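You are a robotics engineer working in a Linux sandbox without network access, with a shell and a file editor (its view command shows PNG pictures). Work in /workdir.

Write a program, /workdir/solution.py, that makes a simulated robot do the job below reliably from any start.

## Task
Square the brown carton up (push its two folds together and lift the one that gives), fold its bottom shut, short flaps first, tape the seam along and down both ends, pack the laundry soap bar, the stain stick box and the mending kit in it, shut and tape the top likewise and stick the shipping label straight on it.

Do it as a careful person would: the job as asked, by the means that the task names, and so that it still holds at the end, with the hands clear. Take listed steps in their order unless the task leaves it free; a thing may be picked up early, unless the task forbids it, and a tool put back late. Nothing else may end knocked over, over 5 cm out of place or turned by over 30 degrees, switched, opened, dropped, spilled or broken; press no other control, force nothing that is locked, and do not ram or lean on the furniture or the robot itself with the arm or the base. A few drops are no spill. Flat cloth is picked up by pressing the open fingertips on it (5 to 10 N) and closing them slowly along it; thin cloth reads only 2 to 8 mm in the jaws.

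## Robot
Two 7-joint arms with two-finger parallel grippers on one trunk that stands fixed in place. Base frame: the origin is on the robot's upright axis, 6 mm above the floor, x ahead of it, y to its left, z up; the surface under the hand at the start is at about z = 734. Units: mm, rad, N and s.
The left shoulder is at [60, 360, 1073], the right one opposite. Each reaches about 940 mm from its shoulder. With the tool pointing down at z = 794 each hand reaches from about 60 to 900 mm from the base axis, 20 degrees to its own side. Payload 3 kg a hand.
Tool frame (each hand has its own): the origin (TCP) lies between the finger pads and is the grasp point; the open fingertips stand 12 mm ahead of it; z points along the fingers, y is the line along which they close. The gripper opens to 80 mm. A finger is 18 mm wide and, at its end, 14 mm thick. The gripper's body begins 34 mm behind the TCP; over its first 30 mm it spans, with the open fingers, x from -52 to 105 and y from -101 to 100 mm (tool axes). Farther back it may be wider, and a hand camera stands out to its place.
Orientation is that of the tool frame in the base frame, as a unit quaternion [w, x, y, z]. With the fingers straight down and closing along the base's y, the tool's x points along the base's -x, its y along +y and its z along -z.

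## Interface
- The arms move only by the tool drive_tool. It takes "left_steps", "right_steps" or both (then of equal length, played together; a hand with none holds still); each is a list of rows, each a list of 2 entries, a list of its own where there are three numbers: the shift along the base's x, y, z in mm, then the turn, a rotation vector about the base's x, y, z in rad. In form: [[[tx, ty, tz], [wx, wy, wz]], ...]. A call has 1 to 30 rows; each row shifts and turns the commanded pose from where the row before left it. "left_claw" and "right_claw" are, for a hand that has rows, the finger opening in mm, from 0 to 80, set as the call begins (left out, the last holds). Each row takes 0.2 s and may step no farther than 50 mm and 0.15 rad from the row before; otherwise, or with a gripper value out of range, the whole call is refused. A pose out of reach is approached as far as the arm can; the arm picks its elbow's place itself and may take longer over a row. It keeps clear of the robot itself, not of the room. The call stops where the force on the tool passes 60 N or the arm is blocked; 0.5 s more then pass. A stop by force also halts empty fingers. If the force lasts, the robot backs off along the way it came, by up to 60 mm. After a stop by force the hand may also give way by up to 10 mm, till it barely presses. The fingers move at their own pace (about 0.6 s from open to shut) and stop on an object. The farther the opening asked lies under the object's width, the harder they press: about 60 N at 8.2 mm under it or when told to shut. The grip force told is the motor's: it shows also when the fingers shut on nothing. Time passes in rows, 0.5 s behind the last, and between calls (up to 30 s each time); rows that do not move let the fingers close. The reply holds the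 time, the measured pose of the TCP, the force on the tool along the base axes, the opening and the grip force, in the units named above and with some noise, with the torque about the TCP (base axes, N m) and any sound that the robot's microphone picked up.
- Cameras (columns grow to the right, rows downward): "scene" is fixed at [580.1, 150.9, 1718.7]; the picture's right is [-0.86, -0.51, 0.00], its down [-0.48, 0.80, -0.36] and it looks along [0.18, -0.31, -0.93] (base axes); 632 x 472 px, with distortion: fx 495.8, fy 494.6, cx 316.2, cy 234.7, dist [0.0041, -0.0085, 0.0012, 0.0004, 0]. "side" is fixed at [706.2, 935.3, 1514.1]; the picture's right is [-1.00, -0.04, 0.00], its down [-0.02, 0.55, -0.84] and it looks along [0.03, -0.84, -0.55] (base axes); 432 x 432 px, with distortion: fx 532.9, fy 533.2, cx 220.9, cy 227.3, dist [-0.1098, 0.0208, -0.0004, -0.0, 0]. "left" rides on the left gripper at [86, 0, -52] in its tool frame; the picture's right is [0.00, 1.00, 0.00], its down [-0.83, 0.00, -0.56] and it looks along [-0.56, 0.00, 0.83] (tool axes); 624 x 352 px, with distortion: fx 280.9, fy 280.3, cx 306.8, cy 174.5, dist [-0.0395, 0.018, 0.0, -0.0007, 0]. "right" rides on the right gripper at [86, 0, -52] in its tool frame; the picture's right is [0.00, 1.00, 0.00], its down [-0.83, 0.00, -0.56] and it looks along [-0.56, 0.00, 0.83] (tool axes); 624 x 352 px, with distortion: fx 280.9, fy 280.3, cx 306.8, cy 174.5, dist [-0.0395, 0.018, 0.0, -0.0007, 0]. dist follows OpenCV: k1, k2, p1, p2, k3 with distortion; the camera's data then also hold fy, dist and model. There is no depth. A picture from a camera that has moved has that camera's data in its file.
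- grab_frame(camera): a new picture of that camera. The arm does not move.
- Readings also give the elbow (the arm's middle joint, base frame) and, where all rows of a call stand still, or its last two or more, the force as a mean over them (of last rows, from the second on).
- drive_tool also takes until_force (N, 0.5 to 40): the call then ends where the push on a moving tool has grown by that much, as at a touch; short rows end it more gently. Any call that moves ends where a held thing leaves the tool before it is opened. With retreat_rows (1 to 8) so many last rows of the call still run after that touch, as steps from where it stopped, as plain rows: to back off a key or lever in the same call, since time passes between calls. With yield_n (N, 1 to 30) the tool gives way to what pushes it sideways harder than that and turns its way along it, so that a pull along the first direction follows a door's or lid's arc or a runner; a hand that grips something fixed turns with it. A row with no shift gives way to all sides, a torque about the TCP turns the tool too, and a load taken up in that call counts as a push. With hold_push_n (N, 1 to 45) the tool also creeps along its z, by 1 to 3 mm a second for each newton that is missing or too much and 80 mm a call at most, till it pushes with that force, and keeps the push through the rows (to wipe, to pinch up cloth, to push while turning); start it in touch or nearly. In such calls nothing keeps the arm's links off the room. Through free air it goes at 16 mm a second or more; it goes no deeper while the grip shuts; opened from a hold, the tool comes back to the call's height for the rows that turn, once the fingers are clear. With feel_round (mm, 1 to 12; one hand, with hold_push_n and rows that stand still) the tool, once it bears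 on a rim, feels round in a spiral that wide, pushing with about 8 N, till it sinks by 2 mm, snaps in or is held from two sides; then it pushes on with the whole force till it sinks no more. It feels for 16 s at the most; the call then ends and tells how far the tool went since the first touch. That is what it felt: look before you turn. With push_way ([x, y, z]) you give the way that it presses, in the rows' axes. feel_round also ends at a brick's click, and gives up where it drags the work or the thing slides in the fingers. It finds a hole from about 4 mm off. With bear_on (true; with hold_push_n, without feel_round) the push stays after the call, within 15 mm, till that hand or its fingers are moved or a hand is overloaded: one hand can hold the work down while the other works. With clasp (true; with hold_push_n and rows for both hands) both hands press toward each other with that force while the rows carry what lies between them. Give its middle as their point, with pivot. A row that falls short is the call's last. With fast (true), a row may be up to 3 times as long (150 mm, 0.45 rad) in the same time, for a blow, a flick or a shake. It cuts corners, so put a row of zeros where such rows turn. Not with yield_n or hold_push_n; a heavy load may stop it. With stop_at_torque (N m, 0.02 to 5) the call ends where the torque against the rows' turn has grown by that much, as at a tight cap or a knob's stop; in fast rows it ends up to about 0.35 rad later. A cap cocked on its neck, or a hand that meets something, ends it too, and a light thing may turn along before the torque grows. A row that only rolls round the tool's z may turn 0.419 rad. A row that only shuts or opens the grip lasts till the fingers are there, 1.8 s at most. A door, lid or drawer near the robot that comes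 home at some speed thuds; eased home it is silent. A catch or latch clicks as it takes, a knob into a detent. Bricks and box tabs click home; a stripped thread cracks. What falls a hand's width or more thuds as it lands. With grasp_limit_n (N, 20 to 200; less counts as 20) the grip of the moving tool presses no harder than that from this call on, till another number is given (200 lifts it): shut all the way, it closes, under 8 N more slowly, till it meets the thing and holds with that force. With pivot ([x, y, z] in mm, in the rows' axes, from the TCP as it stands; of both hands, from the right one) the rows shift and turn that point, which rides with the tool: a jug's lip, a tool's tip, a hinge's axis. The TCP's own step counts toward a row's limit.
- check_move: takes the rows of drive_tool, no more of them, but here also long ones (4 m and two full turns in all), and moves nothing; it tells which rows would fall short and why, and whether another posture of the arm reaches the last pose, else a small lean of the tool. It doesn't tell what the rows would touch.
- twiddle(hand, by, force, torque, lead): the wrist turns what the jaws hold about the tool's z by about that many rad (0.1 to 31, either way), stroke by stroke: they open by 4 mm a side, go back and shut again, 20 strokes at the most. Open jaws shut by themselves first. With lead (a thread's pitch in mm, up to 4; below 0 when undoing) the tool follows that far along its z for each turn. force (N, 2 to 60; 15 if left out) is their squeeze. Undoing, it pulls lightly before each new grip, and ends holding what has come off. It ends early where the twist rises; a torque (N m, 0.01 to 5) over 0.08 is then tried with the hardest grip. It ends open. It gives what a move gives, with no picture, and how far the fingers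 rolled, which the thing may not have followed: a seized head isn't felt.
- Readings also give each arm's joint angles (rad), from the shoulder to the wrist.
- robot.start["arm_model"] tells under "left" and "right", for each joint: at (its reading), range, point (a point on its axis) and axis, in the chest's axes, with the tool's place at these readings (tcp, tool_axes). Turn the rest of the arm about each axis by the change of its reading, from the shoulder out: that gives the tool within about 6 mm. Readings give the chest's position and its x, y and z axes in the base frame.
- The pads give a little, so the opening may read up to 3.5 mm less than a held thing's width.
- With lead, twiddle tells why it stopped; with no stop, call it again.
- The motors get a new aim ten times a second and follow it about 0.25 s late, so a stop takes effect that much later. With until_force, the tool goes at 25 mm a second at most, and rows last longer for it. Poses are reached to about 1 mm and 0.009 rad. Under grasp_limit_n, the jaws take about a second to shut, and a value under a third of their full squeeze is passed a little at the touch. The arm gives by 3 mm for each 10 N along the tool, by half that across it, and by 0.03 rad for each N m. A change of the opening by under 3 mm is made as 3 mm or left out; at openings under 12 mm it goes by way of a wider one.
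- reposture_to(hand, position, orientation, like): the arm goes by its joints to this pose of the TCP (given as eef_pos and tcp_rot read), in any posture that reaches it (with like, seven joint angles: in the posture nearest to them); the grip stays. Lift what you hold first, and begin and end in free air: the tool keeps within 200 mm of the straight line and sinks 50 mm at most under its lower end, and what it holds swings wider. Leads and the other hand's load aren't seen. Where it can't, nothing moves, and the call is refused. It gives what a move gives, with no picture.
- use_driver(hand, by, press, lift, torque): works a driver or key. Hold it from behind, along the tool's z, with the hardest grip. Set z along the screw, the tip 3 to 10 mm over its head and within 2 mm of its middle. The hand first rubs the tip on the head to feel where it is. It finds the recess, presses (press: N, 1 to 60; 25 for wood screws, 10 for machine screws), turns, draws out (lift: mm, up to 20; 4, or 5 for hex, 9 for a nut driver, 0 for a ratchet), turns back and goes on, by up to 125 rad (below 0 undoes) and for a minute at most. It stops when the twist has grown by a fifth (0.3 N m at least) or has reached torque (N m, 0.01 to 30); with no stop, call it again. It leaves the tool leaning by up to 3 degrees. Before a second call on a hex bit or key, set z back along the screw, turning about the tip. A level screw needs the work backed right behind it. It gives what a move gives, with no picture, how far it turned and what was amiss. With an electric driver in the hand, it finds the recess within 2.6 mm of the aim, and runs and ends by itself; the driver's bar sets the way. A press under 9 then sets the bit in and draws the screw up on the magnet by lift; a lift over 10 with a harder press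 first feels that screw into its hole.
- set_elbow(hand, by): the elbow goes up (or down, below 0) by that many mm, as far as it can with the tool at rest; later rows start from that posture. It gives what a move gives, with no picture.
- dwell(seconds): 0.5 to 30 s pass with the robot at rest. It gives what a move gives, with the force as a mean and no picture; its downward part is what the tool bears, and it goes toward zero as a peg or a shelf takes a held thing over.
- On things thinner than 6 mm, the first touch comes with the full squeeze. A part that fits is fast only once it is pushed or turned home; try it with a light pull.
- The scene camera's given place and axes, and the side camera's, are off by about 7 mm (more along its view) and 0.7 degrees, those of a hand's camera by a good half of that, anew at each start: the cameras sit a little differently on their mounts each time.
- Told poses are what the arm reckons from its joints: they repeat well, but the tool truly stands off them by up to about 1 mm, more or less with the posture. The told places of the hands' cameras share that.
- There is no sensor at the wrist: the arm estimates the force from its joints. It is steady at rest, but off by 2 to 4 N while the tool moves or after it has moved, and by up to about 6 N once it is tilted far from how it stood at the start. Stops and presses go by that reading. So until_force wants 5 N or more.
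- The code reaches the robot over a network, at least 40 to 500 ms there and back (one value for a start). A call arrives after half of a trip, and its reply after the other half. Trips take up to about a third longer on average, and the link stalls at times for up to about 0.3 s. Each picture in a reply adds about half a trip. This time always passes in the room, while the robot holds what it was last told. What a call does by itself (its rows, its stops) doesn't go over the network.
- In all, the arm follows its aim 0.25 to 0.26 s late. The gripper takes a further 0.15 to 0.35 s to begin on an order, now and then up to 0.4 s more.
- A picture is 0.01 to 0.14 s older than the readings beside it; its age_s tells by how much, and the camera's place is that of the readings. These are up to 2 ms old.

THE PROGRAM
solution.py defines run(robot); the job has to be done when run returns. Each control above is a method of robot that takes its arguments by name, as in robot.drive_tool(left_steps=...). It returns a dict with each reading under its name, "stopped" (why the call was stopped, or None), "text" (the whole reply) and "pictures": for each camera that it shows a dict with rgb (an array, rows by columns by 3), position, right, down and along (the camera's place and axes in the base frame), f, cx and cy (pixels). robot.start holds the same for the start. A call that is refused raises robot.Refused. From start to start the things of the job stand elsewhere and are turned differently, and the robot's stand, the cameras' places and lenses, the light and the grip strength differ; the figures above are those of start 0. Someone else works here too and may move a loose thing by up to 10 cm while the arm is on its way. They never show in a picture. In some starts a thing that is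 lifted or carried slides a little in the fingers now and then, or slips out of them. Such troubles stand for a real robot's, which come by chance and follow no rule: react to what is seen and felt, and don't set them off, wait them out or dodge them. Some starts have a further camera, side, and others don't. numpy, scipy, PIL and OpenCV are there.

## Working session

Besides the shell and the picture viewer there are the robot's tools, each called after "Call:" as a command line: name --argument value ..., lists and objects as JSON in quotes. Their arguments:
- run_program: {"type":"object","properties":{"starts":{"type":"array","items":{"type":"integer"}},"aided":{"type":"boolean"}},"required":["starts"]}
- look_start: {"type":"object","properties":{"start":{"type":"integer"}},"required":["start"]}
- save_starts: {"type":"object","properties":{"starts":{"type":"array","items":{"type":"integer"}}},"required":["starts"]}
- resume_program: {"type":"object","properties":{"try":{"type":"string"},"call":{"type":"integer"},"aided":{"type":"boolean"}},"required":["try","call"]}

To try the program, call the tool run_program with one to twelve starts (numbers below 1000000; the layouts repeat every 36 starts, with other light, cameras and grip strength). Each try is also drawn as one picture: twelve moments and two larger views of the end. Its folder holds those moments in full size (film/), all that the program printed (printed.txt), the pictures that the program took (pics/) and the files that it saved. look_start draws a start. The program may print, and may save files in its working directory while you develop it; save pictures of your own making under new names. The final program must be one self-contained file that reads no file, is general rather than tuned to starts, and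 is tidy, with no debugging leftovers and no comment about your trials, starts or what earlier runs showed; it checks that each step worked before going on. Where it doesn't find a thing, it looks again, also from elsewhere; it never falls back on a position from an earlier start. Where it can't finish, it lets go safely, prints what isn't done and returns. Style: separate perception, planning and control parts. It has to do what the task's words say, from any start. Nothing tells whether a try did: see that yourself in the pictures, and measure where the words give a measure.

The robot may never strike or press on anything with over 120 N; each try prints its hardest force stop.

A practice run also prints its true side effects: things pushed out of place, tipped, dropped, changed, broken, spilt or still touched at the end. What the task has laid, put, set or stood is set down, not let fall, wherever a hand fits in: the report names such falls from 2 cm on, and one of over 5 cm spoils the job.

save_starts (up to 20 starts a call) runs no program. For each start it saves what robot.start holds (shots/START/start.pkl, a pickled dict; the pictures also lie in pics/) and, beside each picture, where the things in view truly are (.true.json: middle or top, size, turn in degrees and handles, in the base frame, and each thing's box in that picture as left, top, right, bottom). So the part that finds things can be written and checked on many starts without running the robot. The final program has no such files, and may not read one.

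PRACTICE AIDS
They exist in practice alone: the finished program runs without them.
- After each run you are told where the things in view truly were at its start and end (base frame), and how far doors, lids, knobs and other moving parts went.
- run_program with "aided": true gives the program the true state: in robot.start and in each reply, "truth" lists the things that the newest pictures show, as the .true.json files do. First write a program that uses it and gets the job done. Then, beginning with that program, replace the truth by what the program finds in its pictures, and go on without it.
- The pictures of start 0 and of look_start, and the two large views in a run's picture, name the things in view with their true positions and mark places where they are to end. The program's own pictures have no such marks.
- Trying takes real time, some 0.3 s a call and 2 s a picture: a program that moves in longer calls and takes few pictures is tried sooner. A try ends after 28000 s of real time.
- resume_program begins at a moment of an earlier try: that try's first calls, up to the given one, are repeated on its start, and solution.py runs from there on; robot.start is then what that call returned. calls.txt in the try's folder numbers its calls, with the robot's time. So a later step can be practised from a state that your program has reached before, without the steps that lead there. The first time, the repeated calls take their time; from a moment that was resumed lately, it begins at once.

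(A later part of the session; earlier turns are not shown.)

Call:
run_program --starts '[0,3,4,5,6,7,8,9]' --aided true

```text
start 0: the program ran to its end; ended at 407 s after 159 calls; force stops 0; side effects: none; picture: runs/060_start0/film.png
truly, at the start (base frame, mm): brown carton middle [716.0, -137.0, 735.0], turned -95.0 degrees; laundry soap bar middle [659.0, 50.0, 751.0], turned -174.0 degrees; brown carton inside top [671.0, -133.0, 822.0], turned -95.0 degrees; stain stick box middle [668.0, 144.0, 752.0], turned 12.0 degrees; mending kit middle [778.0, 85.0, 748.0], turned -120.0 degrees; shipping label middle [893.0, 109.0, 809.0], turned -104.0 degrees; brown carton back bottom flap middle [607.0, -297.0, 745.0], turned to 0.0 degrees (shut 90.0, open 0.0); brown carton front bottom flap middle [622.0, -128.0, 735.0], turned to 0.0 degrees (shut 90.0, open 0.0); brown carton left bottom flap middle [629.0, -94.0, 742.0], turned to 0.0 degrees (shut 90.0, open 0.0); brown carton back wall middle [700.0, -306.0, 745.0], turned to 178.0 degrees (shut 90.0, open 0.0); brown carton left wall middle [719.0, -102.0, 742.0], turned to 2.0 degrees (shut 90.0, open 0.0); brown carton back top flap middle [794.0, -314.0, 745.0], turned to 0.0 degrees (shut 90.0, open 0.0); brown carton front top flap middle [809.0, -145.0, 735.0], turned to 0.0 degrees (shut 90.0, open 0.0)
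truly, at the end (base frame, mm): brown carton middle [398.0, -114.0, -5.0], turned -89.0 degrees; laundry soap bar middle [673.0, 78.0, 751.0], turned 156.0 degrees; brown carton inside top [353.0, -115.0, 82.0], turned -89.0 degrees; stain stick box middle [668.0, 145.0, 752.0], turned 12.0 degrees; mending kit middle [778.0, 85.0, 748.0], turned -120.0 degrees; shipping label middle [893.0, 109.0, 809.0], turned -104.0 degrees
truly, parts that move: brown carton back bottom flap turns from 90 (shut) to 0 (open) degrees: 0 at the start, 0 to 90.3 on the way, 84.5 at the end; brown carton front bottom flap turns from 90 (shut) to 0 (open) degrees: 0 at the start, 0 to 90.3 on the way, 84.1 at the end; brown carton left bottom flap turns from 90 (shut) to 0 (open) degrees: 0 at the start, 0 to 152.2 on the way, 91.2 at the end; brown carton back wall turns from 90 (shut) to 0 (open) degrees: 178 at the start, 45 to 178 on the way, 92.1 at the end; brown carton left wall turns from 90 (shut) to 0 (open) degrees: 2 at the start, 2 to 135 on the way, 87.9 at the end; brown carton back top flap turns from 90 (shut) to 0 (open) degrees: 0 at the start, -0.3 to 0.4 on the way, 0.2 at the end; brown carton front top flap turns from 90 (shut) to 0 (open) degrees: 0 at the start, 0 to 1.2 on the way, 1 at the end; brown carton right bottom flap turns from 90 (shut) to 0 (open) degrees: -0 at the start, -0 to 151.3 on the way, 90.8 at the end
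FAILED step 5 call 159: Failure the carton does not stand as it should sim 406s real 366s

start 3: the program ran to its end; ended at 482 s after 156 calls; force stops 0; side effects: none; picture: runs/060_start3/film.png
truly, at the start (base frame, mm): brown carton middle [733.0, -156.0, 733.0], turned -93.0 degrees; laundry soap bar middle [771.0, 35.0, 748.0], turned -1.0 degrees; brown carton inside top [688.0, -153.0, 820.0], turned -93.0 degrees; stain stick box middle [643.0, 35.0, 749.0], turned 3.0 degrees; mending kit middle [716.0, 131.0, 745.0], turned -55.0 degrees; shipping label middle [920.0, 140.0, 806.0], turned -70.0 degrees; brown carton back bottom flap middle [630.0, -320.0, 743.0], turned to 0.0 degrees (shut 90.0, open 0.0); brown carton right bottom flap middle [632.0, -356.0, 736.0], turned to -0.0 degrees (shut 90.0, open 0.0); brown carton front bottom flap middle [639.0, -151.0, 733.0], turned to 0.0 degrees (shut 90.0, open 0.0); brown carton left bottom flap middle [645.0, -116.0, 740.0], turned to 0.0 degrees (shut 90.0, open 0.0); brown carton back wall middle [724.0, -325.0, 743.0], turned to 178.0 degrees (shut 90.0, open 0.0); brown carton right wall middle [722.0, -361.0, 736.0], turned to 2.0 degrees (shut 90.0, open 0.0); brown carton left wall middle [735.0, -121.0, 740.0], turned to 2.0 degrees (shut 90.0, open 0.0); label feeder middle [945.0, 149.0, 769.0], turned -70.0 degrees
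truly, at the end (base frame, mm): brown carton middle [692.0, -212.0, 868.0], turned -9.0 degrees; laundry soap bar middle [771.0, 35.0, 748.0], turned -1.0 degrees; brown carton inside top [706.0, -127.0, 912.0], turned -9.0 degrees; stain stick box middle [643.0, 35.0, 749.0], turned 3.0 degrees; mending kit middle [716.0, 131.0, 745.0], turned -55.0 degrees; shipping label middle [920.0, 140.0, 806.0], turned -70.0 degrees; brown carton back bottom flap middle [719.0, -85.0, 918.0], turned to 90.2 degrees (shut 90.0, open 0.0); brown carton left bottom flap middle [631.0, -116.0, 914.0], turned to 90.0 degrees (shut 90.0, open 0.0); brown carton back wall middle [726.0, -42.0, 868.0], turned to 92.3 degrees (shut 90.0, open 0.0); blue tape gun middle [901.0, -540.0, 760.0], turned 40.0 degrees; brown carton front bottom flap middle [699.0, -170.0, 918.0], turned to 90.2 degrees (shut 90.0, open 0.0); brown carton right bottom flap middle [787.0, -138.0, 913.0], turned to 91.1 degrees (shut 90.0, open 0.0); brown carton left wall middle [589.0, -108.0, 868.0], turned to 87.7 degrees (shut 90.0, open 0.0); brown carton right wall middle [829.0, -147.0, 868.0], turned to 87.7 degrees (shut 90.0, open 0.0); brown carton back top flap middle [726.0, -43.0, 774.0], turned to 0.8 degrees (shut 90.0, open 0.0); brown carton left top flap middle [589.0, -108.0, 778.0], turned to -0.0 degrees (shut 90.0, open 0.0)
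truly, parts that move: brown carton back bottom flap turns from 90 (shut) to 0 (open) degrees: 0 at the start, -0.2 to 90.3 on the way, 90.2 at the end; brown carton right bottom flap turns from 90 (shut) to 0 (open) degrees: -0 at the start, -0 to 151.5 on the way, 91.1 at the end; brown carton front bottom flap turns from 90 (shut) to 0 (open) degrees: 0 at the start, 0 to 90.3 on the way, 90.2 at the end; brown carton left bottom flap turns from 90 (shut) to 0 (open) degrees: 0 at the start, 0 to 149.6 on the way, 90 at the end; brown carton back wall turns from 90 (shut) to 0 (open) degrees: 178 at the start, 45 to 178 on the way, 92.3 at the end; brown carton right wall turns from 90 (shut) to 0 (open) degrees: 2 at the start, 2 to 135 on the way, 87.7 at the end; brown carton left wall turns from 90 (shut) to 0 (open) degrees: 2 at the start, 2 to 135 on the way, 87.7 at the end; brown carton right top flap turns from 90 (shut) to 0 (open) degrees: -0 at the start, -0 to -0 on the way, 0 at the end
FAILED step 5 call 156: FellShort a hand fell short of its goal sim 482s real 462s

start 4: the program ran to its end; ended at 1486 s after 608 calls; force stops 0; side effects: pc soap was dropped, not set down; picture: runs/060_start4/film.png
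truly, at the start (base frame, mm): brown carton middle [639.0, -221.0, 748.0], turned -103.0 degrees; laundry soap bar middle [577.0, -14.0, 763.0], turned 161.0 degrees; brown carton inside top [596.0, -211.0, 835.0], turned -103.0 degrees; stain stick box middle [554.0, 94.0, 764.0], turned 159.0 degrees; mending kit middle [661.0, 114.0, 760.0], turned -93.0 degrees; shipping label middle [759.0, 27.0, 822.0], turned -103.0 degrees; brown carton back bottom flap middle [510.0, -366.0, 758.0], turned to 0.0 degrees (shut 90.0, open 0.0); brown carton front bottom flap middle [548.0, -200.0, 748.0], turned to 0.0 degrees (shut 90.0, open 0.0); brown carton left bottom flap middle [559.0, -167.0, 755.0], turned to 0.0 degrees (shut 90.0, open 0.0); brown carton back wall middle [601.0, -387.0, 758.0], turned to 178.0 degrees (shut 90.0, open 0.0); brown carton right bottom flap middle [505.0, -401.0, 751.0], turned to -0.0 degrees (shut 90.0, open 0.0); brown carton left wall middle [647.0, -187.0, 755.0], turned to 2.0 degrees (shut 90.0, open 0.0); brown carton right wall middle [593.0, -421.0, 751.0], turned to 2.0 degrees (shut 90.0, open 0.0); brown carton back top flap middle [692.0, -408.0, 758.0], turned to 0.0 degrees (shut 90.0, open 0.0); brown carton front top flap middle [730.0, -242.0, 748.0], turned to 0.0 degrees (shut 90.0, open 0.0); brown carton left top flap middle [735.0, -207.0, 755.0], turned to 0.0 degrees (shut 90.0, open 0.0)
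truly, at the end (base frame, mm): brown carton middle [627.0, -198.0, 799.0], turned 1.0 degrees; laundry soap bar middle [607.0, -313.0, 769.0], turned 93.0 degrees; brown carton inside top [629.0, -285.0, 754.0], turned 1.0 degrees; stain stick box middle [651.0, -312.0, 768.0], turned -87.0 degrees; mending kit middle [629.0, -324.0, 801.0], turned 90.0 degrees; shipping label middle [759.0, 27.0, 822.0], turned -103.0 degrees; label feeder middle [785.0, 21.0, 784.0], turned -103.0 degrees; brown carton front top flap middle [628.0, -241.0, 849.0], turned to 90.2 degrees (shut 90.0, open 0.0); brown carton right top flap middle [711.0, -284.0, 845.0], turned to 90.1 degrees (shut 90.0, open 0.0); brown carton right wall middle [754.0, -282.0, 799.0], turned to 88.1 degrees (shut 90.0, open 0.0); brown carton front bottom flap middle [628.0, -241.0, 748.0], turned to 90.0 degrees (shut 90.0, open 0.0); brown carton left top flap middle [553.0, -285.0, 845.0], turned to 90.7 degrees (shut 90.0, open 0.0); leaflet middle [1018.0, -174.0, 879.0], turned -95.0 degrees; brown carton back top flap middle [636.0, -328.0, 849.0], turned to 90.2 degrees (shut 90.0, open 0.0); brown carton right bottom flap middle [711.0, -284.0, 752.0], turned to 89.7 degrees (shut 90.0, open 0.0); brown carton left wall middle [510.0, -287.0, 799.0], turned to 88.1 degrees (shut 90.0, open 0.0)
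truly, parts that move: brown carton back bottom flap turns from 90 (shut) to 0 (open) degrees: 0 at the start, -0.4 to 90.3 on the way, 90 at the end; brown carton front bottom flap turns from 90 (shut) to 0 (open) degrees: 0 at the start, 0 to 90.3 on the way, 90 at the end; brown carton left bottom flap turns from 90 (shut) to 0 (open) degrees: 0 at the start, 0 to 153.4 on the way, 89.7 at the end; brown carton back wall turns from 90 (shut) to 0 (open) degrees: 178 at the start, 45 to 178 on the way, 91.9 at the end; brown carton right bottom flap turns from 90 (shut) to 0 (open) degrees: -0 at the start, -0 to 152.5 on the way, 89.7 at the end; brown carton left wall turns from 90 (shut) to 0 (open) degrees: 2 at the start, 2 to 135 on the way, 88.1 at the end; brown carton right wall turns from 90 (shut) to 0 (open) degrees: 2 at the start, 2 to 135 on the way, 88.1 at the end; brown carton back top flap turns from 90 (shut) to 0 (open) degrees: 0 at the start, -0.5 to 90.3 on the way, 90.2 at the end
FAILED step 11 call 608: Failure no way was found to take the label sim 1486s real 1260s

start 5: the program ran to its end; ended at 1186 s after 519 calls; force stops 0; side effects: none; picture: runs/060_start5/film.png
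truly, at the start (base frame, mm): brown carton middle [677.0, -107.0, 746.0], turned -87.0 degrees; laundry soap bar middle [543.0, 58.0, 761.0], turned 34.0 degrees; brown carton inside top [633.0, -109.0, 832.0], turned -87.0 degrees; stain stick box middle [539.0, 174.0, 762.0], turned -4.0 degrees; mending kit middle [695.0, 101.0, 758.0], turned 112.0 degrees; shipping label middle [794.0, 155.0, 819.0], turned -87.0 degrees; brown carton back bottom flap middle [592.0, -281.0, 755.0], turned to 0.0 degrees (shut 90.0, open 0.0); brown carton right bottom flap middle [598.0, -316.0, 749.0], turned to -0.0 degrees (shut 90.0, open 0.0); brown carton back wall middle [686.0, -276.0, 755.0], turned to 178.0 degrees (shut 90.0, open 0.0); brown carton front bottom flap middle [583.0, -111.0, 746.0], turned to 0.0 degrees (shut 90.0, open 0.0); brown carton left bottom flap middle [586.0, -76.0, 752.0], turned to 0.0 degrees (shut 90.0, open 0.0); brown carton right wall middle [687.0, -312.0, 749.0], turned to 2.0 degrees (shut 90.0, open 0.0); brown carton left wall middle [675.0, -71.0, 752.0], turned to 2.0 degrees (shut 90.0, open 0.0); brown carton back top flap middle [779.0, -272.0, 755.0], turned to 0.0 degrees (shut 90.0, open 0.0); label feeder middle [820.0, 156.0, 781.0], turned -87.0 degrees; brown carton right top flap middle [777.0, -307.0, 749.0], turned to -0.0 degrees (shut 90.0, open 0.0)
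truly, at the end (base frame, mm): brown carton middle [614.0, -320.0, 796.0], turned -171.0 degrees; laundry soap bar middle [616.0, -212.0, 767.0], turned -81.0 degrees; brown carton inside top [600.0, -234.0, 752.0], turned -171.0 degrees; stain stick box middle [568.0, -205.0, 767.0], turned -81.0 degrees; mending kit middle [598.0, -198.0, 799.0], turned 100.0 degrees; shipping label middle [588.0, -193.0, 849.0], turned -80.0 degrees; brown carton right top flap middle [520.0, -245.0, 843.0], turned to 89.9 degrees (shut 90.0, open 0.0)
truly, parts that move: brown carton back bottom flap turns from 90 (shut) to 0 (open) degrees: 0 at the start, 0 to 90.3 on the way, 90 at the end; brown carton right bottom flap turns from 90 (shut) to 0 (open) degrees: -0 at the start, -0 to 152 on the way, 89.7 at the end; brown carton back wall turns from 90 (shut) to 0 (open) degrees: 178 at the start, 45 to 178 on the way, 91.8 at the end; brown carton front bottom flap turns from 90 (shut) to 0 (open) degrees: 0 at the start, -0.2 to 90.3 on the way, 90 at the end; brown carton left bottom flap turns from 90 (shut) to 0 (open) degrees: 0 at the start, 0 to 152.5 on the way, 89.7 at the end; brown carton right wall turns from 90 (shut) to 0 (open) degrees: 2 at the start, 2 to 135 on the way, 88.2 at the end; brown carton left wall turns from 90 (shut) to 0 (open) degrees: 2 at the start, 2 to 135 on the way, 88.2 at the end; brown carton back top flap turns from 90 (shut) to 0 (open) degrees: 0 at the start, 0 to 90.3 on the way, 90.2 at the end
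ALL DONE sim 1186s real 1068s

start 6: the program ran to its end; ended at 1793 s after 716 calls; force stops 1, the hardest at 66 N; side effects: none; picture: runs/060_start6/film.png
truly, at the start (base frame, mm): brown carton middle [725.0, -70.0, 745.0], turned -94.0 degrees; laundry soap bar middle [719.0, 110.0, 760.0], turned 167.0 degrees; brown carton inside top [680.0, -67.0, 831.0], turned -94.0 degrees; stain stick box middle [627.0, 218.0, 761.0], turned -135.0 degrees; mending kit middle [769.0, 202.0, 757.0], turned -94.0 degrees; shipping label middle [873.0, 175.0, 818.0], turned -94.0 degrees; brown carton back bottom flap middle [619.0, -233.0, 754.0], turned to 0.0 degrees (shut 90.0, open 0.0); brown carton right bottom flap middle [620.0, -268.0, 748.0], turned to -0.0 degrees (shut 90.0, open 0.0); brown carton back wall middle [712.0, -240.0, 754.0], turned to 178.0 degrees (shut 90.0, open 0.0); brown carton left bottom flap middle [637.0, -29.0, 751.0], turned to 0.0 degrees (shut 90.0, open 0.0); brown carton back top flap middle [806.0, -246.0, 754.0], turned to 0.0 degrees (shut 90.0, open 0.0); brown carton front bottom flap middle [631.0, -64.0, 745.0], turned to 0.0 degrees (shut 90.0, open 0.0); brown carton left wall middle [727.0, -35.0, 751.0], turned to 2.0 degrees (shut 90.0, open 0.0); blue tape gun middle [717.0, -507.0, 772.0], turned 6.0 degrees; brown carton front top flap middle [818.0, -77.0, 745.0], turned to 0.0 degrees (shut 90.0, open 0.0); brown carton left top flap middle [817.0, -42.0, 751.0], turned to 0.0 degrees (shut 90.0, open 0.0)
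truly, at the end (base frame, mm): brown carton middle [705.0, -15.0, 795.0], turned -11.0 degrees; laundry soap bar middle [709.0, -125.0, 766.0], turned -101.0 degrees; brown carton inside top [689.0, -100.0, 751.0], turned -11.0 degrees; stain stick box middle [662.0, -127.0, 767.0], turned -101.0 degrees; mending kit middle [689.0, -140.0, 798.0], turned -99.0 degrees; shipping label middle [700.0, -57.0, 848.0], turned -100.0 degrees
truly, parts that move: brown carton back bottom flap turns from 90 (shut) to 0 (open) degrees: 0 at the start, 0 to 90.3 on the way, 90 at the end; brown carton right bottom flap turns from 90 (shut) to 0 (open) degrees: -0 at the start, -0 to 153.8 on the way, 89.8 at the end; brown carton back wall turns from 90 (shut) to 0 (open) degrees: 178 at the start, 45 to 178 on the way, 92.2 at the end; brown carton left bottom flap turns from 90 (shut) to 0 (open) degrees: 0 at the start, -3.4 to 150.5 on the way, 89.7 at the end; brown carton back top flap turns from 90 (shut) to 0 (open) degrees: 0 at the start, -1.4 to 90.4 on the way, 90.2 at the end; brown carton front bottom flap turns from 90 (shut) to 0 (open) degrees: 0 at the start, 0 to 90.3 on the way, 90 at the end; brown carton left wall turns from 90 (shut) to 0 (open) degrees: 2 at the start, 2 to 135 on the way, 87.8 at the end; brown carton front top flap turns from 90 (shut) to 0 (open) degrees: 0 at the start, -1.1 to 90.3 on the way, 90.2 at the end
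ALL DONE sim 1792s real 1512s

start 7: the program ran to its end; ended at 1893 s after 1056 calls; force stops 0; side effects: pc stick broken; picture: runs/060_start7/film.png
truly, at the start (base frame, mm): brown carton middle [540.0, -236.0, 735.0], turned -87.0 degrees; laundry soap bar middle [470.0, -1.0, 751.0], turned 158.0 degrees; brown carton inside top [495.0, -238.0, 822.0], turned -87.0 degrees; stain stick box middle [527.0, 77.0, 752.0], turned 177.0 degrees; mending kit middle [616.0, -24.0, 748.0], turned -24.0 degrees; shipping label middle [791.0, -1.0, 809.0], turned -83.0 degrees; brown carton left bottom flap middle [448.0, -205.0, 742.0], turned to 0.0 degrees (shut 90.0, open 0.0); brown carton front bottom flap middle [446.0, -240.0, 735.0], turned to 0.0 degrees (shut 90.0, open 0.0); brown carton left wall middle [538.0, -200.0, 742.0], turned to 2.0 degrees (shut 90.0, open 0.0); brown carton back bottom flap middle [454.0, -410.0, 745.0], turned to 0.0 degrees (shut 90.0, open 0.0); brown carton back wall middle [548.0, -405.0, 745.0], turned to 178.0 degrees (shut 90.0, open 0.0); brown carton left top flap middle [628.0, -196.0, 742.0], turned to 0.0 degrees (shut 90.0, open 0.0); brown carton front top flap middle [634.0, -231.0, 735.0], turned to 0.0 degrees (shut 90.0, open 0.0); brown carton back top flap middle [642.0, -401.0, 745.0], turned to 0.0 degrees (shut 90.0, open 0.0); label feeder middle [817.0, 2.0, 771.0], turned -83.0 degrees
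truly, at the end (base frame, mm): brown carton middle [640.0, -338.0, 786.0], turned -90.0 degrees; laundry soap bar middle [470.0, -1.0, 751.0], turned 158.0 degrees; brown carton inside top [553.0, -338.0, 741.0], turned -90.0 degrees; stain stick box middle [621.0, 81.0, 752.0], turned 176.0 degrees; mending kit middle [616.0, -24.0, 748.0], turned -24.0 degrees; shipping label middle [791.0, -1.0, 809.0], turned -83.0 degrees; label feeder middle [817.0, 2.0, 771.0], turned -83.0 degrees; brown carton left wall middle [553.0, -217.0, 786.0], turned to 89.3 degrees (shut 90.0, open 0.0); brown carton left top flap middle [553.0, -217.0, 876.0], turned to -0.0 degrees (shut 90.0, open 0.0); brown carton left bottom flap middle [554.0, -260.0, 739.0], turned to 90.0 degrees (shut 90.0, open 0.0); brown carton front bottom flap middle [597.0, -338.0, 736.0], turned to 90.2 degrees (shut 90.0, open 0.0); brown carton front top flap middle [640.0, -338.0, 880.0], turned to -0.1 degrees (shut 90.0, open 0.0); brown carton back bottom flap middle [509.0, -340.0, 735.0], turned to 90.2 degrees (shut 90.0, open 0.0); brown carton back wall middle [466.0, -340.0, 786.0], turned to 90.7 degrees (shut 90.0, open 0.0); brown carton back top flap middle [467.0, -340.0, 880.0], turned to 1.5 degrees (shut 90.0, open 0.0)
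truly, parts that move: brown carton left bottom flap turns from 90 (shut) to 0 (open) degrees: 0 at the start, 0 to 152 on the way, 90 at the end; brown carton front bottom flap turns from 90 (shut) to 0 (open) degrees: 0 at the start, 0 to 90.3 on the way, 90.2 at the end; brown carton left wall turns from 90 (shut) to 0 (open) degrees: 2 at the start, 2 to 135 on the way, 89.3 at the end; brown carton back bottom flap turns from 90 (shut) to 0 (open) degrees: 0 at the start, -0.3 to 90.3 on the way, 90.2 at the end; brown carton back wall turns from 90 (shut) to 0 (open) degrees: 178 at the start, 45 to 178 on the way, 90.7 at the end; brown carton left top flap turns from 90 (shut) to 0 (open) degrees: 0 at the start, 0 to 0 on the way, -0 at the end; brown carton front top flap turns from 90 (shut) to 0 (open) degrees: 0 at the start, -0.4 to 2.2 on the way, -0.1 at the end; brown carton back top flap turns from 90 (shut) to 0 (open) degrees: 0 at the start, -0.5 to 2.6 on the way, 1.5 at the end
FAILED step 7 call 1056: Failure not packed: stain stick box, laundry soap bar, mending kit sim 1893s real 1425s

start 8: the program ran to its end; ended at 963 s after 390 calls; force stops 0; side effects: none; picture: runs/060_start8/film.png
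truly, at the start (base frame, mm): brown carton middle [600.0, -112.0, 741.0], turned -70.0 degrees; laundry soap bar middle [608.0, 75.0, 756.0], turned -8.0 degrees; brown carton inside top [559.0, -127.0, 828.0], turned -70.0 degrees; stain stick box middle [502.0, 192.0, 757.0], turned -120.0 degrees; mending kit middle [597.0, 182.0, 753.0], turned -89.0 degrees; shipping label middle [736.0, 168.0, 814.0], turned -90.0 degrees; brown carton left bottom flap middle [504.0, -110.0, 748.0], turned to 0.0 degrees (shut 90.0, open 0.0); brown carton front bottom flap middle [513.0, -145.0, 741.0], turned to 0.0 degrees (shut 90.0, open 0.0); label feeder middle [762.0, 168.0, 777.0], turned -90.0 degrees; brown carton left wall middle [588.0, -79.0, 748.0], turned to 2.0 degrees (shut 90.0, open 0.0); brown carton back bottom flap middle [572.0, -304.0, 751.0], turned to 0.0 degrees (shut 90.0, open 0.0); brown carton back wall middle [660.0, -271.0, 751.0], turned to 178.0 degrees (shut 90.0, open 0.0); brown carton left top flap middle [672.0, -48.0, 748.0], turned to 0.0 degrees (shut 90.0, open 0.0); brown carton right bottom flap middle [588.0, -335.0, 744.0], turned to -0.0 degrees (shut 90.0, open 0.0); brown carton front top flap middle [688.0, -79.0, 741.0], turned to 0.0 degrees (shut 90.0, open 0.0); brown carton back top flap middle [748.0, -238.0, 751.0], turned to 0.0 degrees (shut 90.0, open 0.0)
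truly, at the end (base frame, mm): brown carton middle [483.0, -294.0, 792.0], turned 90.0 degrees; laundry soap bar middle [608.0, 75.0, 756.0], turned -8.0 degrees; brown carton inside top [570.0, -294.0, 747.0], turned 90.0 degrees; stain stick box middle [502.0, 192.0, 757.0], turned -120.0 degrees; mending kit middle [597.0, 182.0, 753.0], turned -89.0 degrees; shipping label middle [736.0, 168.0, 814.0], turned -90.0 degrees; label feeder middle [762.0, 168.0, 777.0], turned -90.0 degrees; brown carton right wall middle [571.0, -174.0, 792.0], turned to 90.9 degrees (shut 90.0, open 0.0); brown carton right top flap middle [571.0, -175.0, 882.0], turned to 1.3 degrees (shut 90.0, open 0.0); brown carton right bottom flap middle [570.0, -217.0, 745.0], turned to 90.0 degrees (shut 90.0, open 0.0)
truly, parts that move: brown carton left bottom flap turns from 90 (shut) to 0 (open) degrees: 0 at the start, 0 to 152.3 on the way, 90 at the end; brown carton front bottom flap turns from 90 (shut) to 0 (open) degrees: 0 at the start, 0 to 90.4 on the way, 90.2 at the end; brown carton left wall turns from 90 (shut) to 0 (open) degrees: 2 at the start, 2 to 135 on the way, 90.9 at the end; brown carton back bottom flap turns from 90 (shut) to 0 (open) degrees: 0 at the start, 0 to 90.4 on the way, 90.2 at the end; brown carton back wall turns from 90 (shut) to 0 (open) degrees: 178 at the start, 45 to 178 on the way, 89.1 at the end; brown carton left top flap turns from 90 (shut) to 0 (open) degrees: 0 at the start, 0 to 0 on the way, -0 at the end; brown carton right bottom flap turns from 90 (shut) to 0 (open) degrees: -0 at the start, -0 to 151.6 on the way, 90 at the end; brown carton front top flap turns from 90 (shut) to 0 (open) degrees: 0 at the start, -0.5 to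 3.2 on the way, 1.4 at the end
FAILED step 7 call 390: Failure not packed: stain stick box, laundry soap bar, mending kit sim 963s real 764s

start 9: the program ran to its end; ended at 102 s after 40 calls; force stops 0; side effects: none; picture: runs/060_start9/film.png
truly, at the start (base frame, mm): brown carton middle [779.0, -244.0, 745.0], turned -98.0 degrees; laundry soap bar middle [642.0, -48.0, 760.0], turned 124.0 degrees; brown carton inside top [734.0, -237.0, 831.0], turned -98.0 degrees; stain stick box middle [631.0, 48.0, 761.0], turned -7.0 degrees; mending kit middle [745.0, -24.0, 757.0], turned -82.0 degrees; shipping label middle [837.0, 18.0, 818.0], turned -95.0 degrees; brown carton front bottom flap middle [686.0, -230.0, 745.0], turned to 0.0 degrees (shut 90.0, open 0.0); brown carton left bottom flap middle [695.0, -196.0, 752.0], turned to 0.0 degrees (shut 90.0, open 0.0); brown carton back bottom flap middle [661.0, -398.0, 755.0], turned to 0.0 degrees (shut 90.0, open 0.0); brown carton right bottom flap middle [660.0, -434.0, 748.0], turned to -0.0 degrees (shut 90.0, open 0.0); label feeder middle [863.0, 16.0, 780.0], turned -95.0 degrees; brown carton left wall middle [784.0, -209.0, 752.0], turned to 2.0 degrees (shut 90.0, open 0.0)
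truly, at the end (base frame, mm): brown carton middle [779.0, -244.0, 745.0], turned -98.0 degrees; laundry soap bar middle [592.0, -21.0, 760.0], turned 90.0 degrees; brown carton inside top [734.0, -237.0, 831.0], turned -98.0 degrees; stain stick box middle [631.0, 48.0, 761.0], turned -7.0 degrees; mending kit middle [745.0, -24.0, 757.0], turned -82.0 degrees; shipping label middle [837.0, 18.0, 818.0], turned -95.0 degrees; brown carton left bottom flap middle [695.0, -196.0, 752.0], turned to 0.0 degrees (shut 90.0, open 0.0); label feeder middle [863.0, 16.0, 780.0], turned -95.0 degrees; brown carton left wall middle [784.0, -209.0, 752.0], turned to 2.0 degrees (shut 90.0, open 0.0); brown carton front bottom flap middle [686.0, -230.0, 745.0], turned to 0.0 degrees (shut 90.0, open 0.0); brown carton left top flap middle [873.0, -222.0, 752.0], turned to 0.0 degrees (shut 90.0, open 0.0); brown carton front top flap middle [871.0, -257.0, 745.0], turned to 0.0 degrees (shut 90.0, open 0.0); brown carton back bottom flap middle [661.0, -398.0, 755.0], turned to 0.0 degrees (shut 90.0, open 0.0); brown carton back wall middle [754.0, -412.0, 755.0], turned to 178.0 degrees (shut 90.0, open 0.0); brown carton right bottom flap middle [660.0, -434.0, 748.0], turned to -0.0 degrees (shut 90.0, open 0.0)
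truly, parts that move: brown carton front bottom flap turns from 90 (shut) to 0 (open) degrees: 0 at the start, 0 to 0 on the way, 0 at the end; brown carton left bottom flap turns from 90 (shut) to 0 (open) degrees: 0 at the start, 0 to 0 on the way, 0 at the end; brown carton back bottom flap turns from 90 (shut) to 0 (open) degrees: 0 at the start, 0 to 0 on the way, 0 at the end; brown carton right bottom flap turns from 90 (shut) to 0 (open) degrees: -0 at the start, -0 to -0 on the way, -0 at the end; brown carton left wall turns from 90 (shut) to 0 (open) degrees: 2 at the start, 2 to 2 on the way, 2 at the end; brown carton right wall turns from 90 (shut) to 0 (open) degrees: 2 at the start, 2 to 2 on the way, 2 at the end; brown carton back wall turns from 90 (shut) to 0 (open) degrees: 178 at the start, 178 to 178 on the way, 178 at the end; brown carton right top flap turns from 90 (shut) to 0 (open) degrees: -0 at the start, -0 to -0 on the way, -0 at the end
FAILED step 1 call 40: FellShort a hand fell short of its goal sim 102s real 116s
```

```bash
cd /workdir && ./lg 060_start0 "STEP 4" | tail -52 | cut -c1-200
```

```text
[115] 314s swing_to |r 677,-220,1052 F1,-1,-2 g40.3
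[116] 319s _cross |l 565,13,1138 F-0,-1,-0 |r 567,-284,1139 F1,-1,-1
[117] 320s travel |l 565,14,1138 F-1,-1,-0 |r 567,-284,1139 F2,-2,-2
[118] snap<look PIC left carto:673,-219,870/-10/t90 lb=92 rb=92 bw=92 lw=88 rw=88
[119] snap<look PIC right carto:673,-219,870/-10/t90 lb=92 rb=92 bw=92 lw=88 rw=88
     fit_standing -> (692.1,-134.9,-10.6 1.42 [0.21 0.3 ]) 
[120] 325s _cross |l 716,-7,1032 F1,-1,0 g59.7 |r 669,-264,983 F-0,-0,-0 g60.0
[121] 326s travel |l 715,-7,982 F-1,0,-0 g59.7 |r 670,-264,983 F-0,-0,-0 g60.0
[122] 329s fold_long_flaps  |l 705,-68,989 F1,7,1 g59.7 |r 682,-203,990 F-2,-8,0 g60.0
[123] 332s fold_long_flaps  |l 697,-103,937 F-2,-2,8 g60.0 |r 688,-169,937 F0,-1,6 g60.0
[124] 347s wait<fold_long_flaps dwell |l 697,-103,937 F-2,-2,7 g60.0 |r 688,-169,937 F0,-1,6 g60.0
[125] 349s fold_long_flaps  |l 708,-47,986 F-0,-1,-2 g59.7 |r 677,-225,987 F-3,-1,-1 g60.0
[126] 351s fold_long_flaps  |l 708,-46,1046 F-2,0,1 g59.7 |r 677,-225,1048 F-1,1,-1 g60.0
[127] 354s _cross |l 566,14,1137 F-0,-1,1 |r 567,-285,1138 F-1,0,-1
[128] 356s travel |l 566,14,1137 F0,-1,1 |r 568,-285,1138 F-1,0,-1
[129] snap<look PIC left carto:671,-219,870/-11/t90 bb=53 fb=53 lb=91 rb=91 bw=92 lw=88
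[130] snap<look PIC right carto:671,-219,870/-11/t90 bb=53 fb=53 lb=91 rb=91 bw=92 lw=88
     fit_standing -> (691.4,-134.6,-11.4 1.36 [53.63 58.58]) 
=== STEP 5 tape the bottom call 130 real 326s cpu 29s
[131] 360s _cross |l 605,-117,1029 F0,-0,1 |r 382,-599,1159 F0,-1,1
[132] 362s travel |l 604,-119,1028 F1,-0,1 |r 382,-600,1159 F0,-1,0
[133] 363s travel |l 606,-117,1030 F0,-1,1 |r 382,-600,1159 F0,-1,0
[134] 366s hold_flaps_shut |l 606,-118,950 F-0,-0,10 g79.5
[135] 368s hold_flaps_shut |l 606,-119,936 F1,-1,19 g78.9
[136] 372s _cross |r 722,-587,853 F-0,-1,-0 g56.0
[137] 374s travel |r 722,-588,854 F0,-1,-1 g56.0
[138] snap<take_gun PIC right carto:671,-220,870/-11/t90 bb=90 fb=90 lb=91 rb=91 bw=92 lw=88
     track tape gun -> 755.2,-560.8,13.9 
[139] 376s take_gun |r 722,-588,764 F0,-2,0 g56.0
[140] 378s jaws |r 721,-588,764 F1,-1,1 g22.0/60.5
[141] snap<take_gun PIC right carto:671,-220,870/-11/t90 bb=90 fb=90 lb=91 rb=91 bw=92 lw=88
[142] 380s take_gun |r 722,-588,854 F-0,-2,-4 g22.0/59.7
[143] 383s _cross |r 739,-523,942 F-2,-1,-2 g0.0/45.6 stopped in row 9 (right hand): the held thing left the tool; the commanded pose is now the measured one
  !! Slipped stopped in row 9 (right hand): the held thing left the tool; the commanded pose is now the
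[144] 388s _cross |l 381,458,1076 F1,-2,-0 heard: thud
  !! FellShort a hand fell short of its goal
[145] 389s _cross |l 380,460,1066 F-1,-0,-1
[146] 390s _cross |l 380,460,1065 F-1,-0,-2
[147] 392s travel |l 380,460,1065 F-1,-0,-2
[148] 394s _cross |r 713,-560,974 F0,-0,-1
[149] 396s travel |r 713,-561,974 F1,-1,-2
[150] snap<look PIC right carto:398,-114,-5/-89 
     find tape gun -> 809.3,-530.9,-1.0 
[151] 397s tape  |l 380,460,1125 F-1,-1,0
[152] 401s _cross |l 566,14,1139 F0,-1,0 |r 566,-285,1138 F1,-2,-0
[153] 403s travel |l 566,15,1140 F0,-1,0 |r 566,-285,1139 F1,-0,-1
[154] snap<look PIC left carto:398,-114,-5/-89 
[155] snap<look PIC right carto:398,-114,-5/-89 
     fit_standing -> None 
[156] 405s _cross |l 566,15,1140 F0,-1,0 |r 566,-285,1139 F1,-0,-1
[157] 406s travel |l 566,15,1140 F0,-1,0 |r 566,-285,1139 F1,-0,-1
[158] snap<look PIC left carto:398,-114,-5/-89 
```

View /workdir/runs/060_start0/film.png

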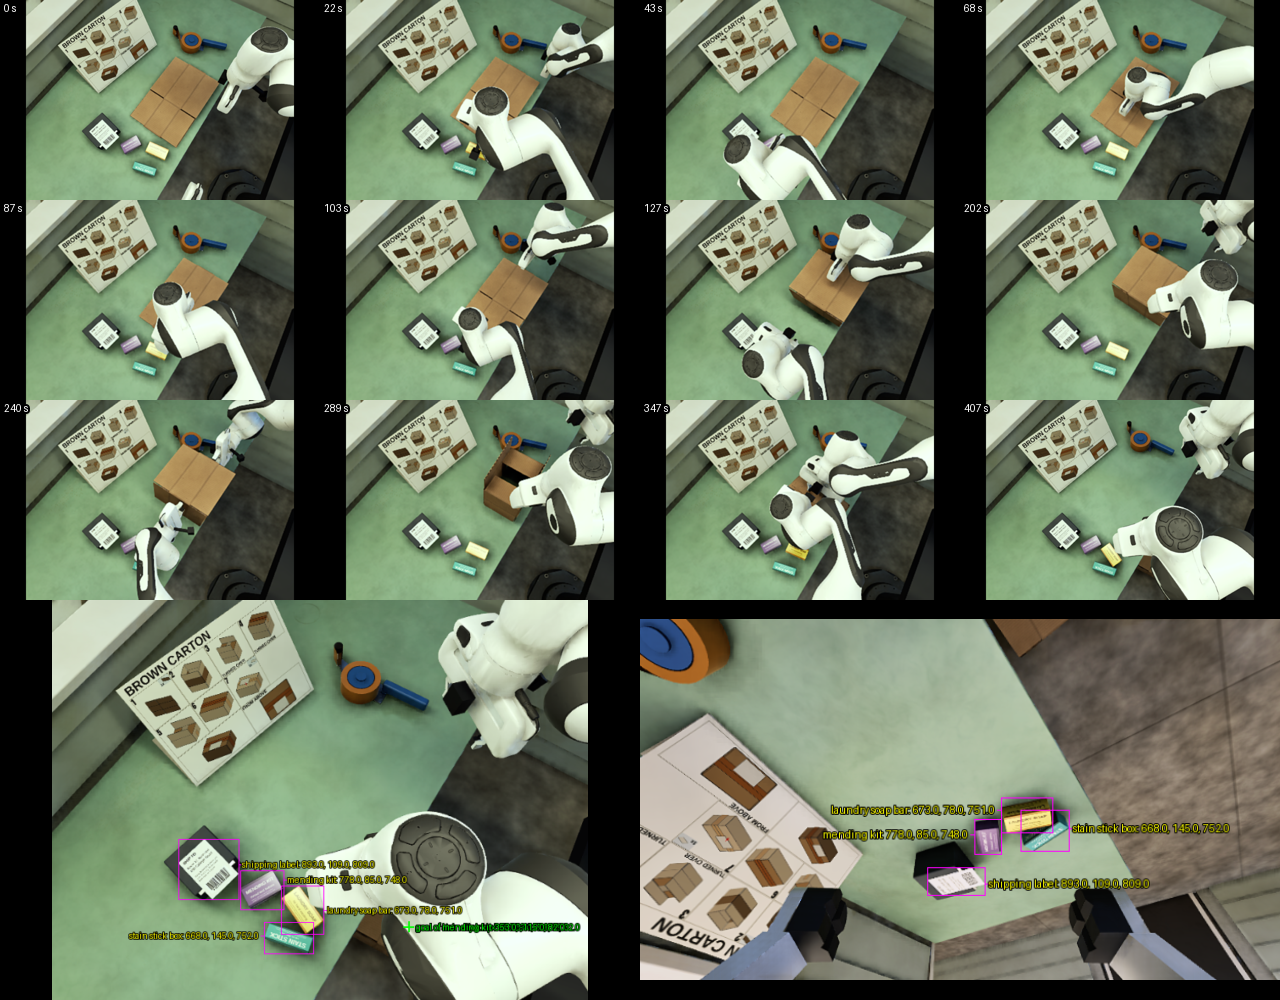

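```bash
cd /workdir && ./lg 060_start3 "STEP 5" | tail -40 | cut -c1-220; echo; ./lg 060_start9 "STEP 1" | tail -30 | cut -c1-220
```

```text
[124] snap<take_gun PIC right carto:688,-212,868/-10/t90 bb=90 fb=90 lb=90 rb=91 bw=92 lw=88
[125] 387s take_gun |r 860,-596,850 F-0,-1,-2 g22.0/38.3
[126] 394s _cross |r 804,-348,1182 F-0,1,-3 g22.0/38.1
[127] 396s travel |r 804,-348,1182 F1,2,-4 g22.0/38.4
[128] 398s travel |r 803,-348,1184 F-1,0,-4 g22.0/38.1
[129] snap<run_tape PIC right carto:688,-213,868/-10/t90 bb=90 fb=90 lb=90 rb=91 bw=92 lw=88
[130] 403s roll |r 884,-158,1079 F-0,0,-4 g22.0/37.8
[131] 404s roll |r 884,-158,1079 F-1,0,-4 g22.0/38.0
[132] 406s roll |r 873,-157,1079 F2,1,-3 g22.0/37.9
[133] 408s roll |r 871,-157,1079 F1,1,-3 g22.0/37.9
[134] 410s roll |r 870,-157,1079 F2,2,-3 g22.0/38.3
[135] 411s roll |r 868,-156,1078 F3,-0,-3 g22.0/38.1
[136] 412s roll |r 867,-157,1079 F4,1,-4 g22.0/38.2
[137] 414s roll |r 865,-156,1079 F4,-0,-5 g22.0/38.3 heard: rip
[138] 421s roll |r 789,-143,1130 F3,-1,-2 g22.0/37.9 heard: rip, rip
[139] 425s roll |r 734,-132,1130 F2,2,9 g22.0/37.8 heard: rip
[140] 430s run_tape |l 701,-50,958 F2,-1,-0 g80.2
[141] 433s run_tape |l 701,-51,934 F-5,2,16
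[142] 440s roll |r 486,-90,1107 F2,0,3 g22.0/38.0 heard: rip, rip, rip, rip
[143] 441s roll |r 486,-90,1107 F1,0,3 g22.0/37.7
[144] 445s roll |r 457,-84,1086 F0,0,-4 g22.0/38.1
[145] 447s roll |r 460,-84,1080 F-4,3,-2 g22.0/38.1 heard: rip
[146] 452s roll |r 433,-84,1027 F0,1,-4 g22.4/37.9 heard: rip
  !! FellShort a hand fell short of its goal
[147] 459s _cross |r 829,-556,1161 F0,1,-4 g22.0/38.0 right hand out of reach, approached as far as the arm can: row 28 (row 28: the arm is stretched; short by 17.0 mm an
  !! FellShort a hand fell short of its goal
[148] 464s _cross |r 381,-600,1062 F-1,0,-4 g22.0/38.2
[149] _reposture<_cross reposture_to REFUSED it found no way there; nothing moved
[150] 471s _cross |r 861,-595,811 F-0,2,-3 g22.0/37.4
[151] 473s travel |r 860,-595,811 F-0,0,-4 g22.0/38.0
[152] 474s set_down |r 862,-596,777 F-1,-1,-0 g21.7/37.6
[153] 476s set_down |r 862,-595,777 F2,0,2 g22.0/38.1 stopped in row 4 (right hand): the force on the tool changed by as much as was asked; the commanded pose now lies on
[154] 479s jaws |r 862,-595,777 F1,2,-0 g55.9
[155] 480s set_down |r 861,-595,866 F1,1,1 g55.9
[156] 482s tape  |l 703,-51,993 F-2,-0,-1 g80.2
  !! FellShort a hand fell short of its goal
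FAILED step 5 call 156: FellShort a hand fell short of its goal
    ("tape the bottom", lambda: self.tape(OPEN_HEIGHT)),
<run_path>.FellShort: a hand fell short of its goal


=== STEP 1 square the carton up call 22 real 53s cpu 10s
     making_room -> ((laundry soap bar) ([-120.   20.    0.] -12 100)) 16s
[23] 64s _cross |l 642,-45,829 F1,0,-0 g13.9 |r 380,-600,1113 F2,1,-0
[24] 66s travel |l 642,-45,829 F1,0,-0 g13.9 |r 380,-601,1113 F2,0,-0
[25] 68s drag |l 642,-45,792 F-0,0,0 g13.9
[26] 69s press |l 642,-45,790 F-0,0,0 g13.9
[27] 70s press |l 643,-45,790 F0,-0,1 g13.9
[28] 72s press |l 643,-45,789 F0,0,3 g13.9
[29] 73s press |l 643,-45,789 F-1,1,5 g13.9
[30] 76s drag |l 591,-16,789 F1,-2,3 g13.5
[31] 78s drag |l 590,-15,847 F0,-1,-2 g13.9
[32] 79s _cross |r 379,-600,1073 F0,-0,0
[33] 81s travel |r 379,-600,1073 F0,0,-0
[34] 84s _cross |l 548,-15,982 F-1,1,-1
[35] 85s travel |l 548,-15,981 F-1,1,-1
[36] snap<look PIC left carto:779,-244,745/-98 lw=2
     find laundry soap bar -> 592.2,-18.8,89.4 
[37] 89s _cross |l 687,-89,1003 F-0,1,-2 |r 650,-517,1009 F2,0,0 left hand out of reach, approached as far as the arm can: row 9 (row 9: the arm is stretched; short by 15
  !! FellShort a hand fell short of its goal
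[38] 94s _cross |l 379,460,1073 F0,-0,-1
[39] 97s _cross |r 382,-600,1074 F1,-0,-0
[40] 102s _cross |l 701,-76,1010 F1,1,-2 left hand out of reach, approached as far as the arm can: row 17 (row 17: the arm is stretched; short by 8.0 mm and 0.017 rad)
  !! FellShort a hand fell short of its goal
FAILED step 1 call 40: FellShort a hand fell short of its goal
<run_path>.FellShort: a hand fell short of its goal
```

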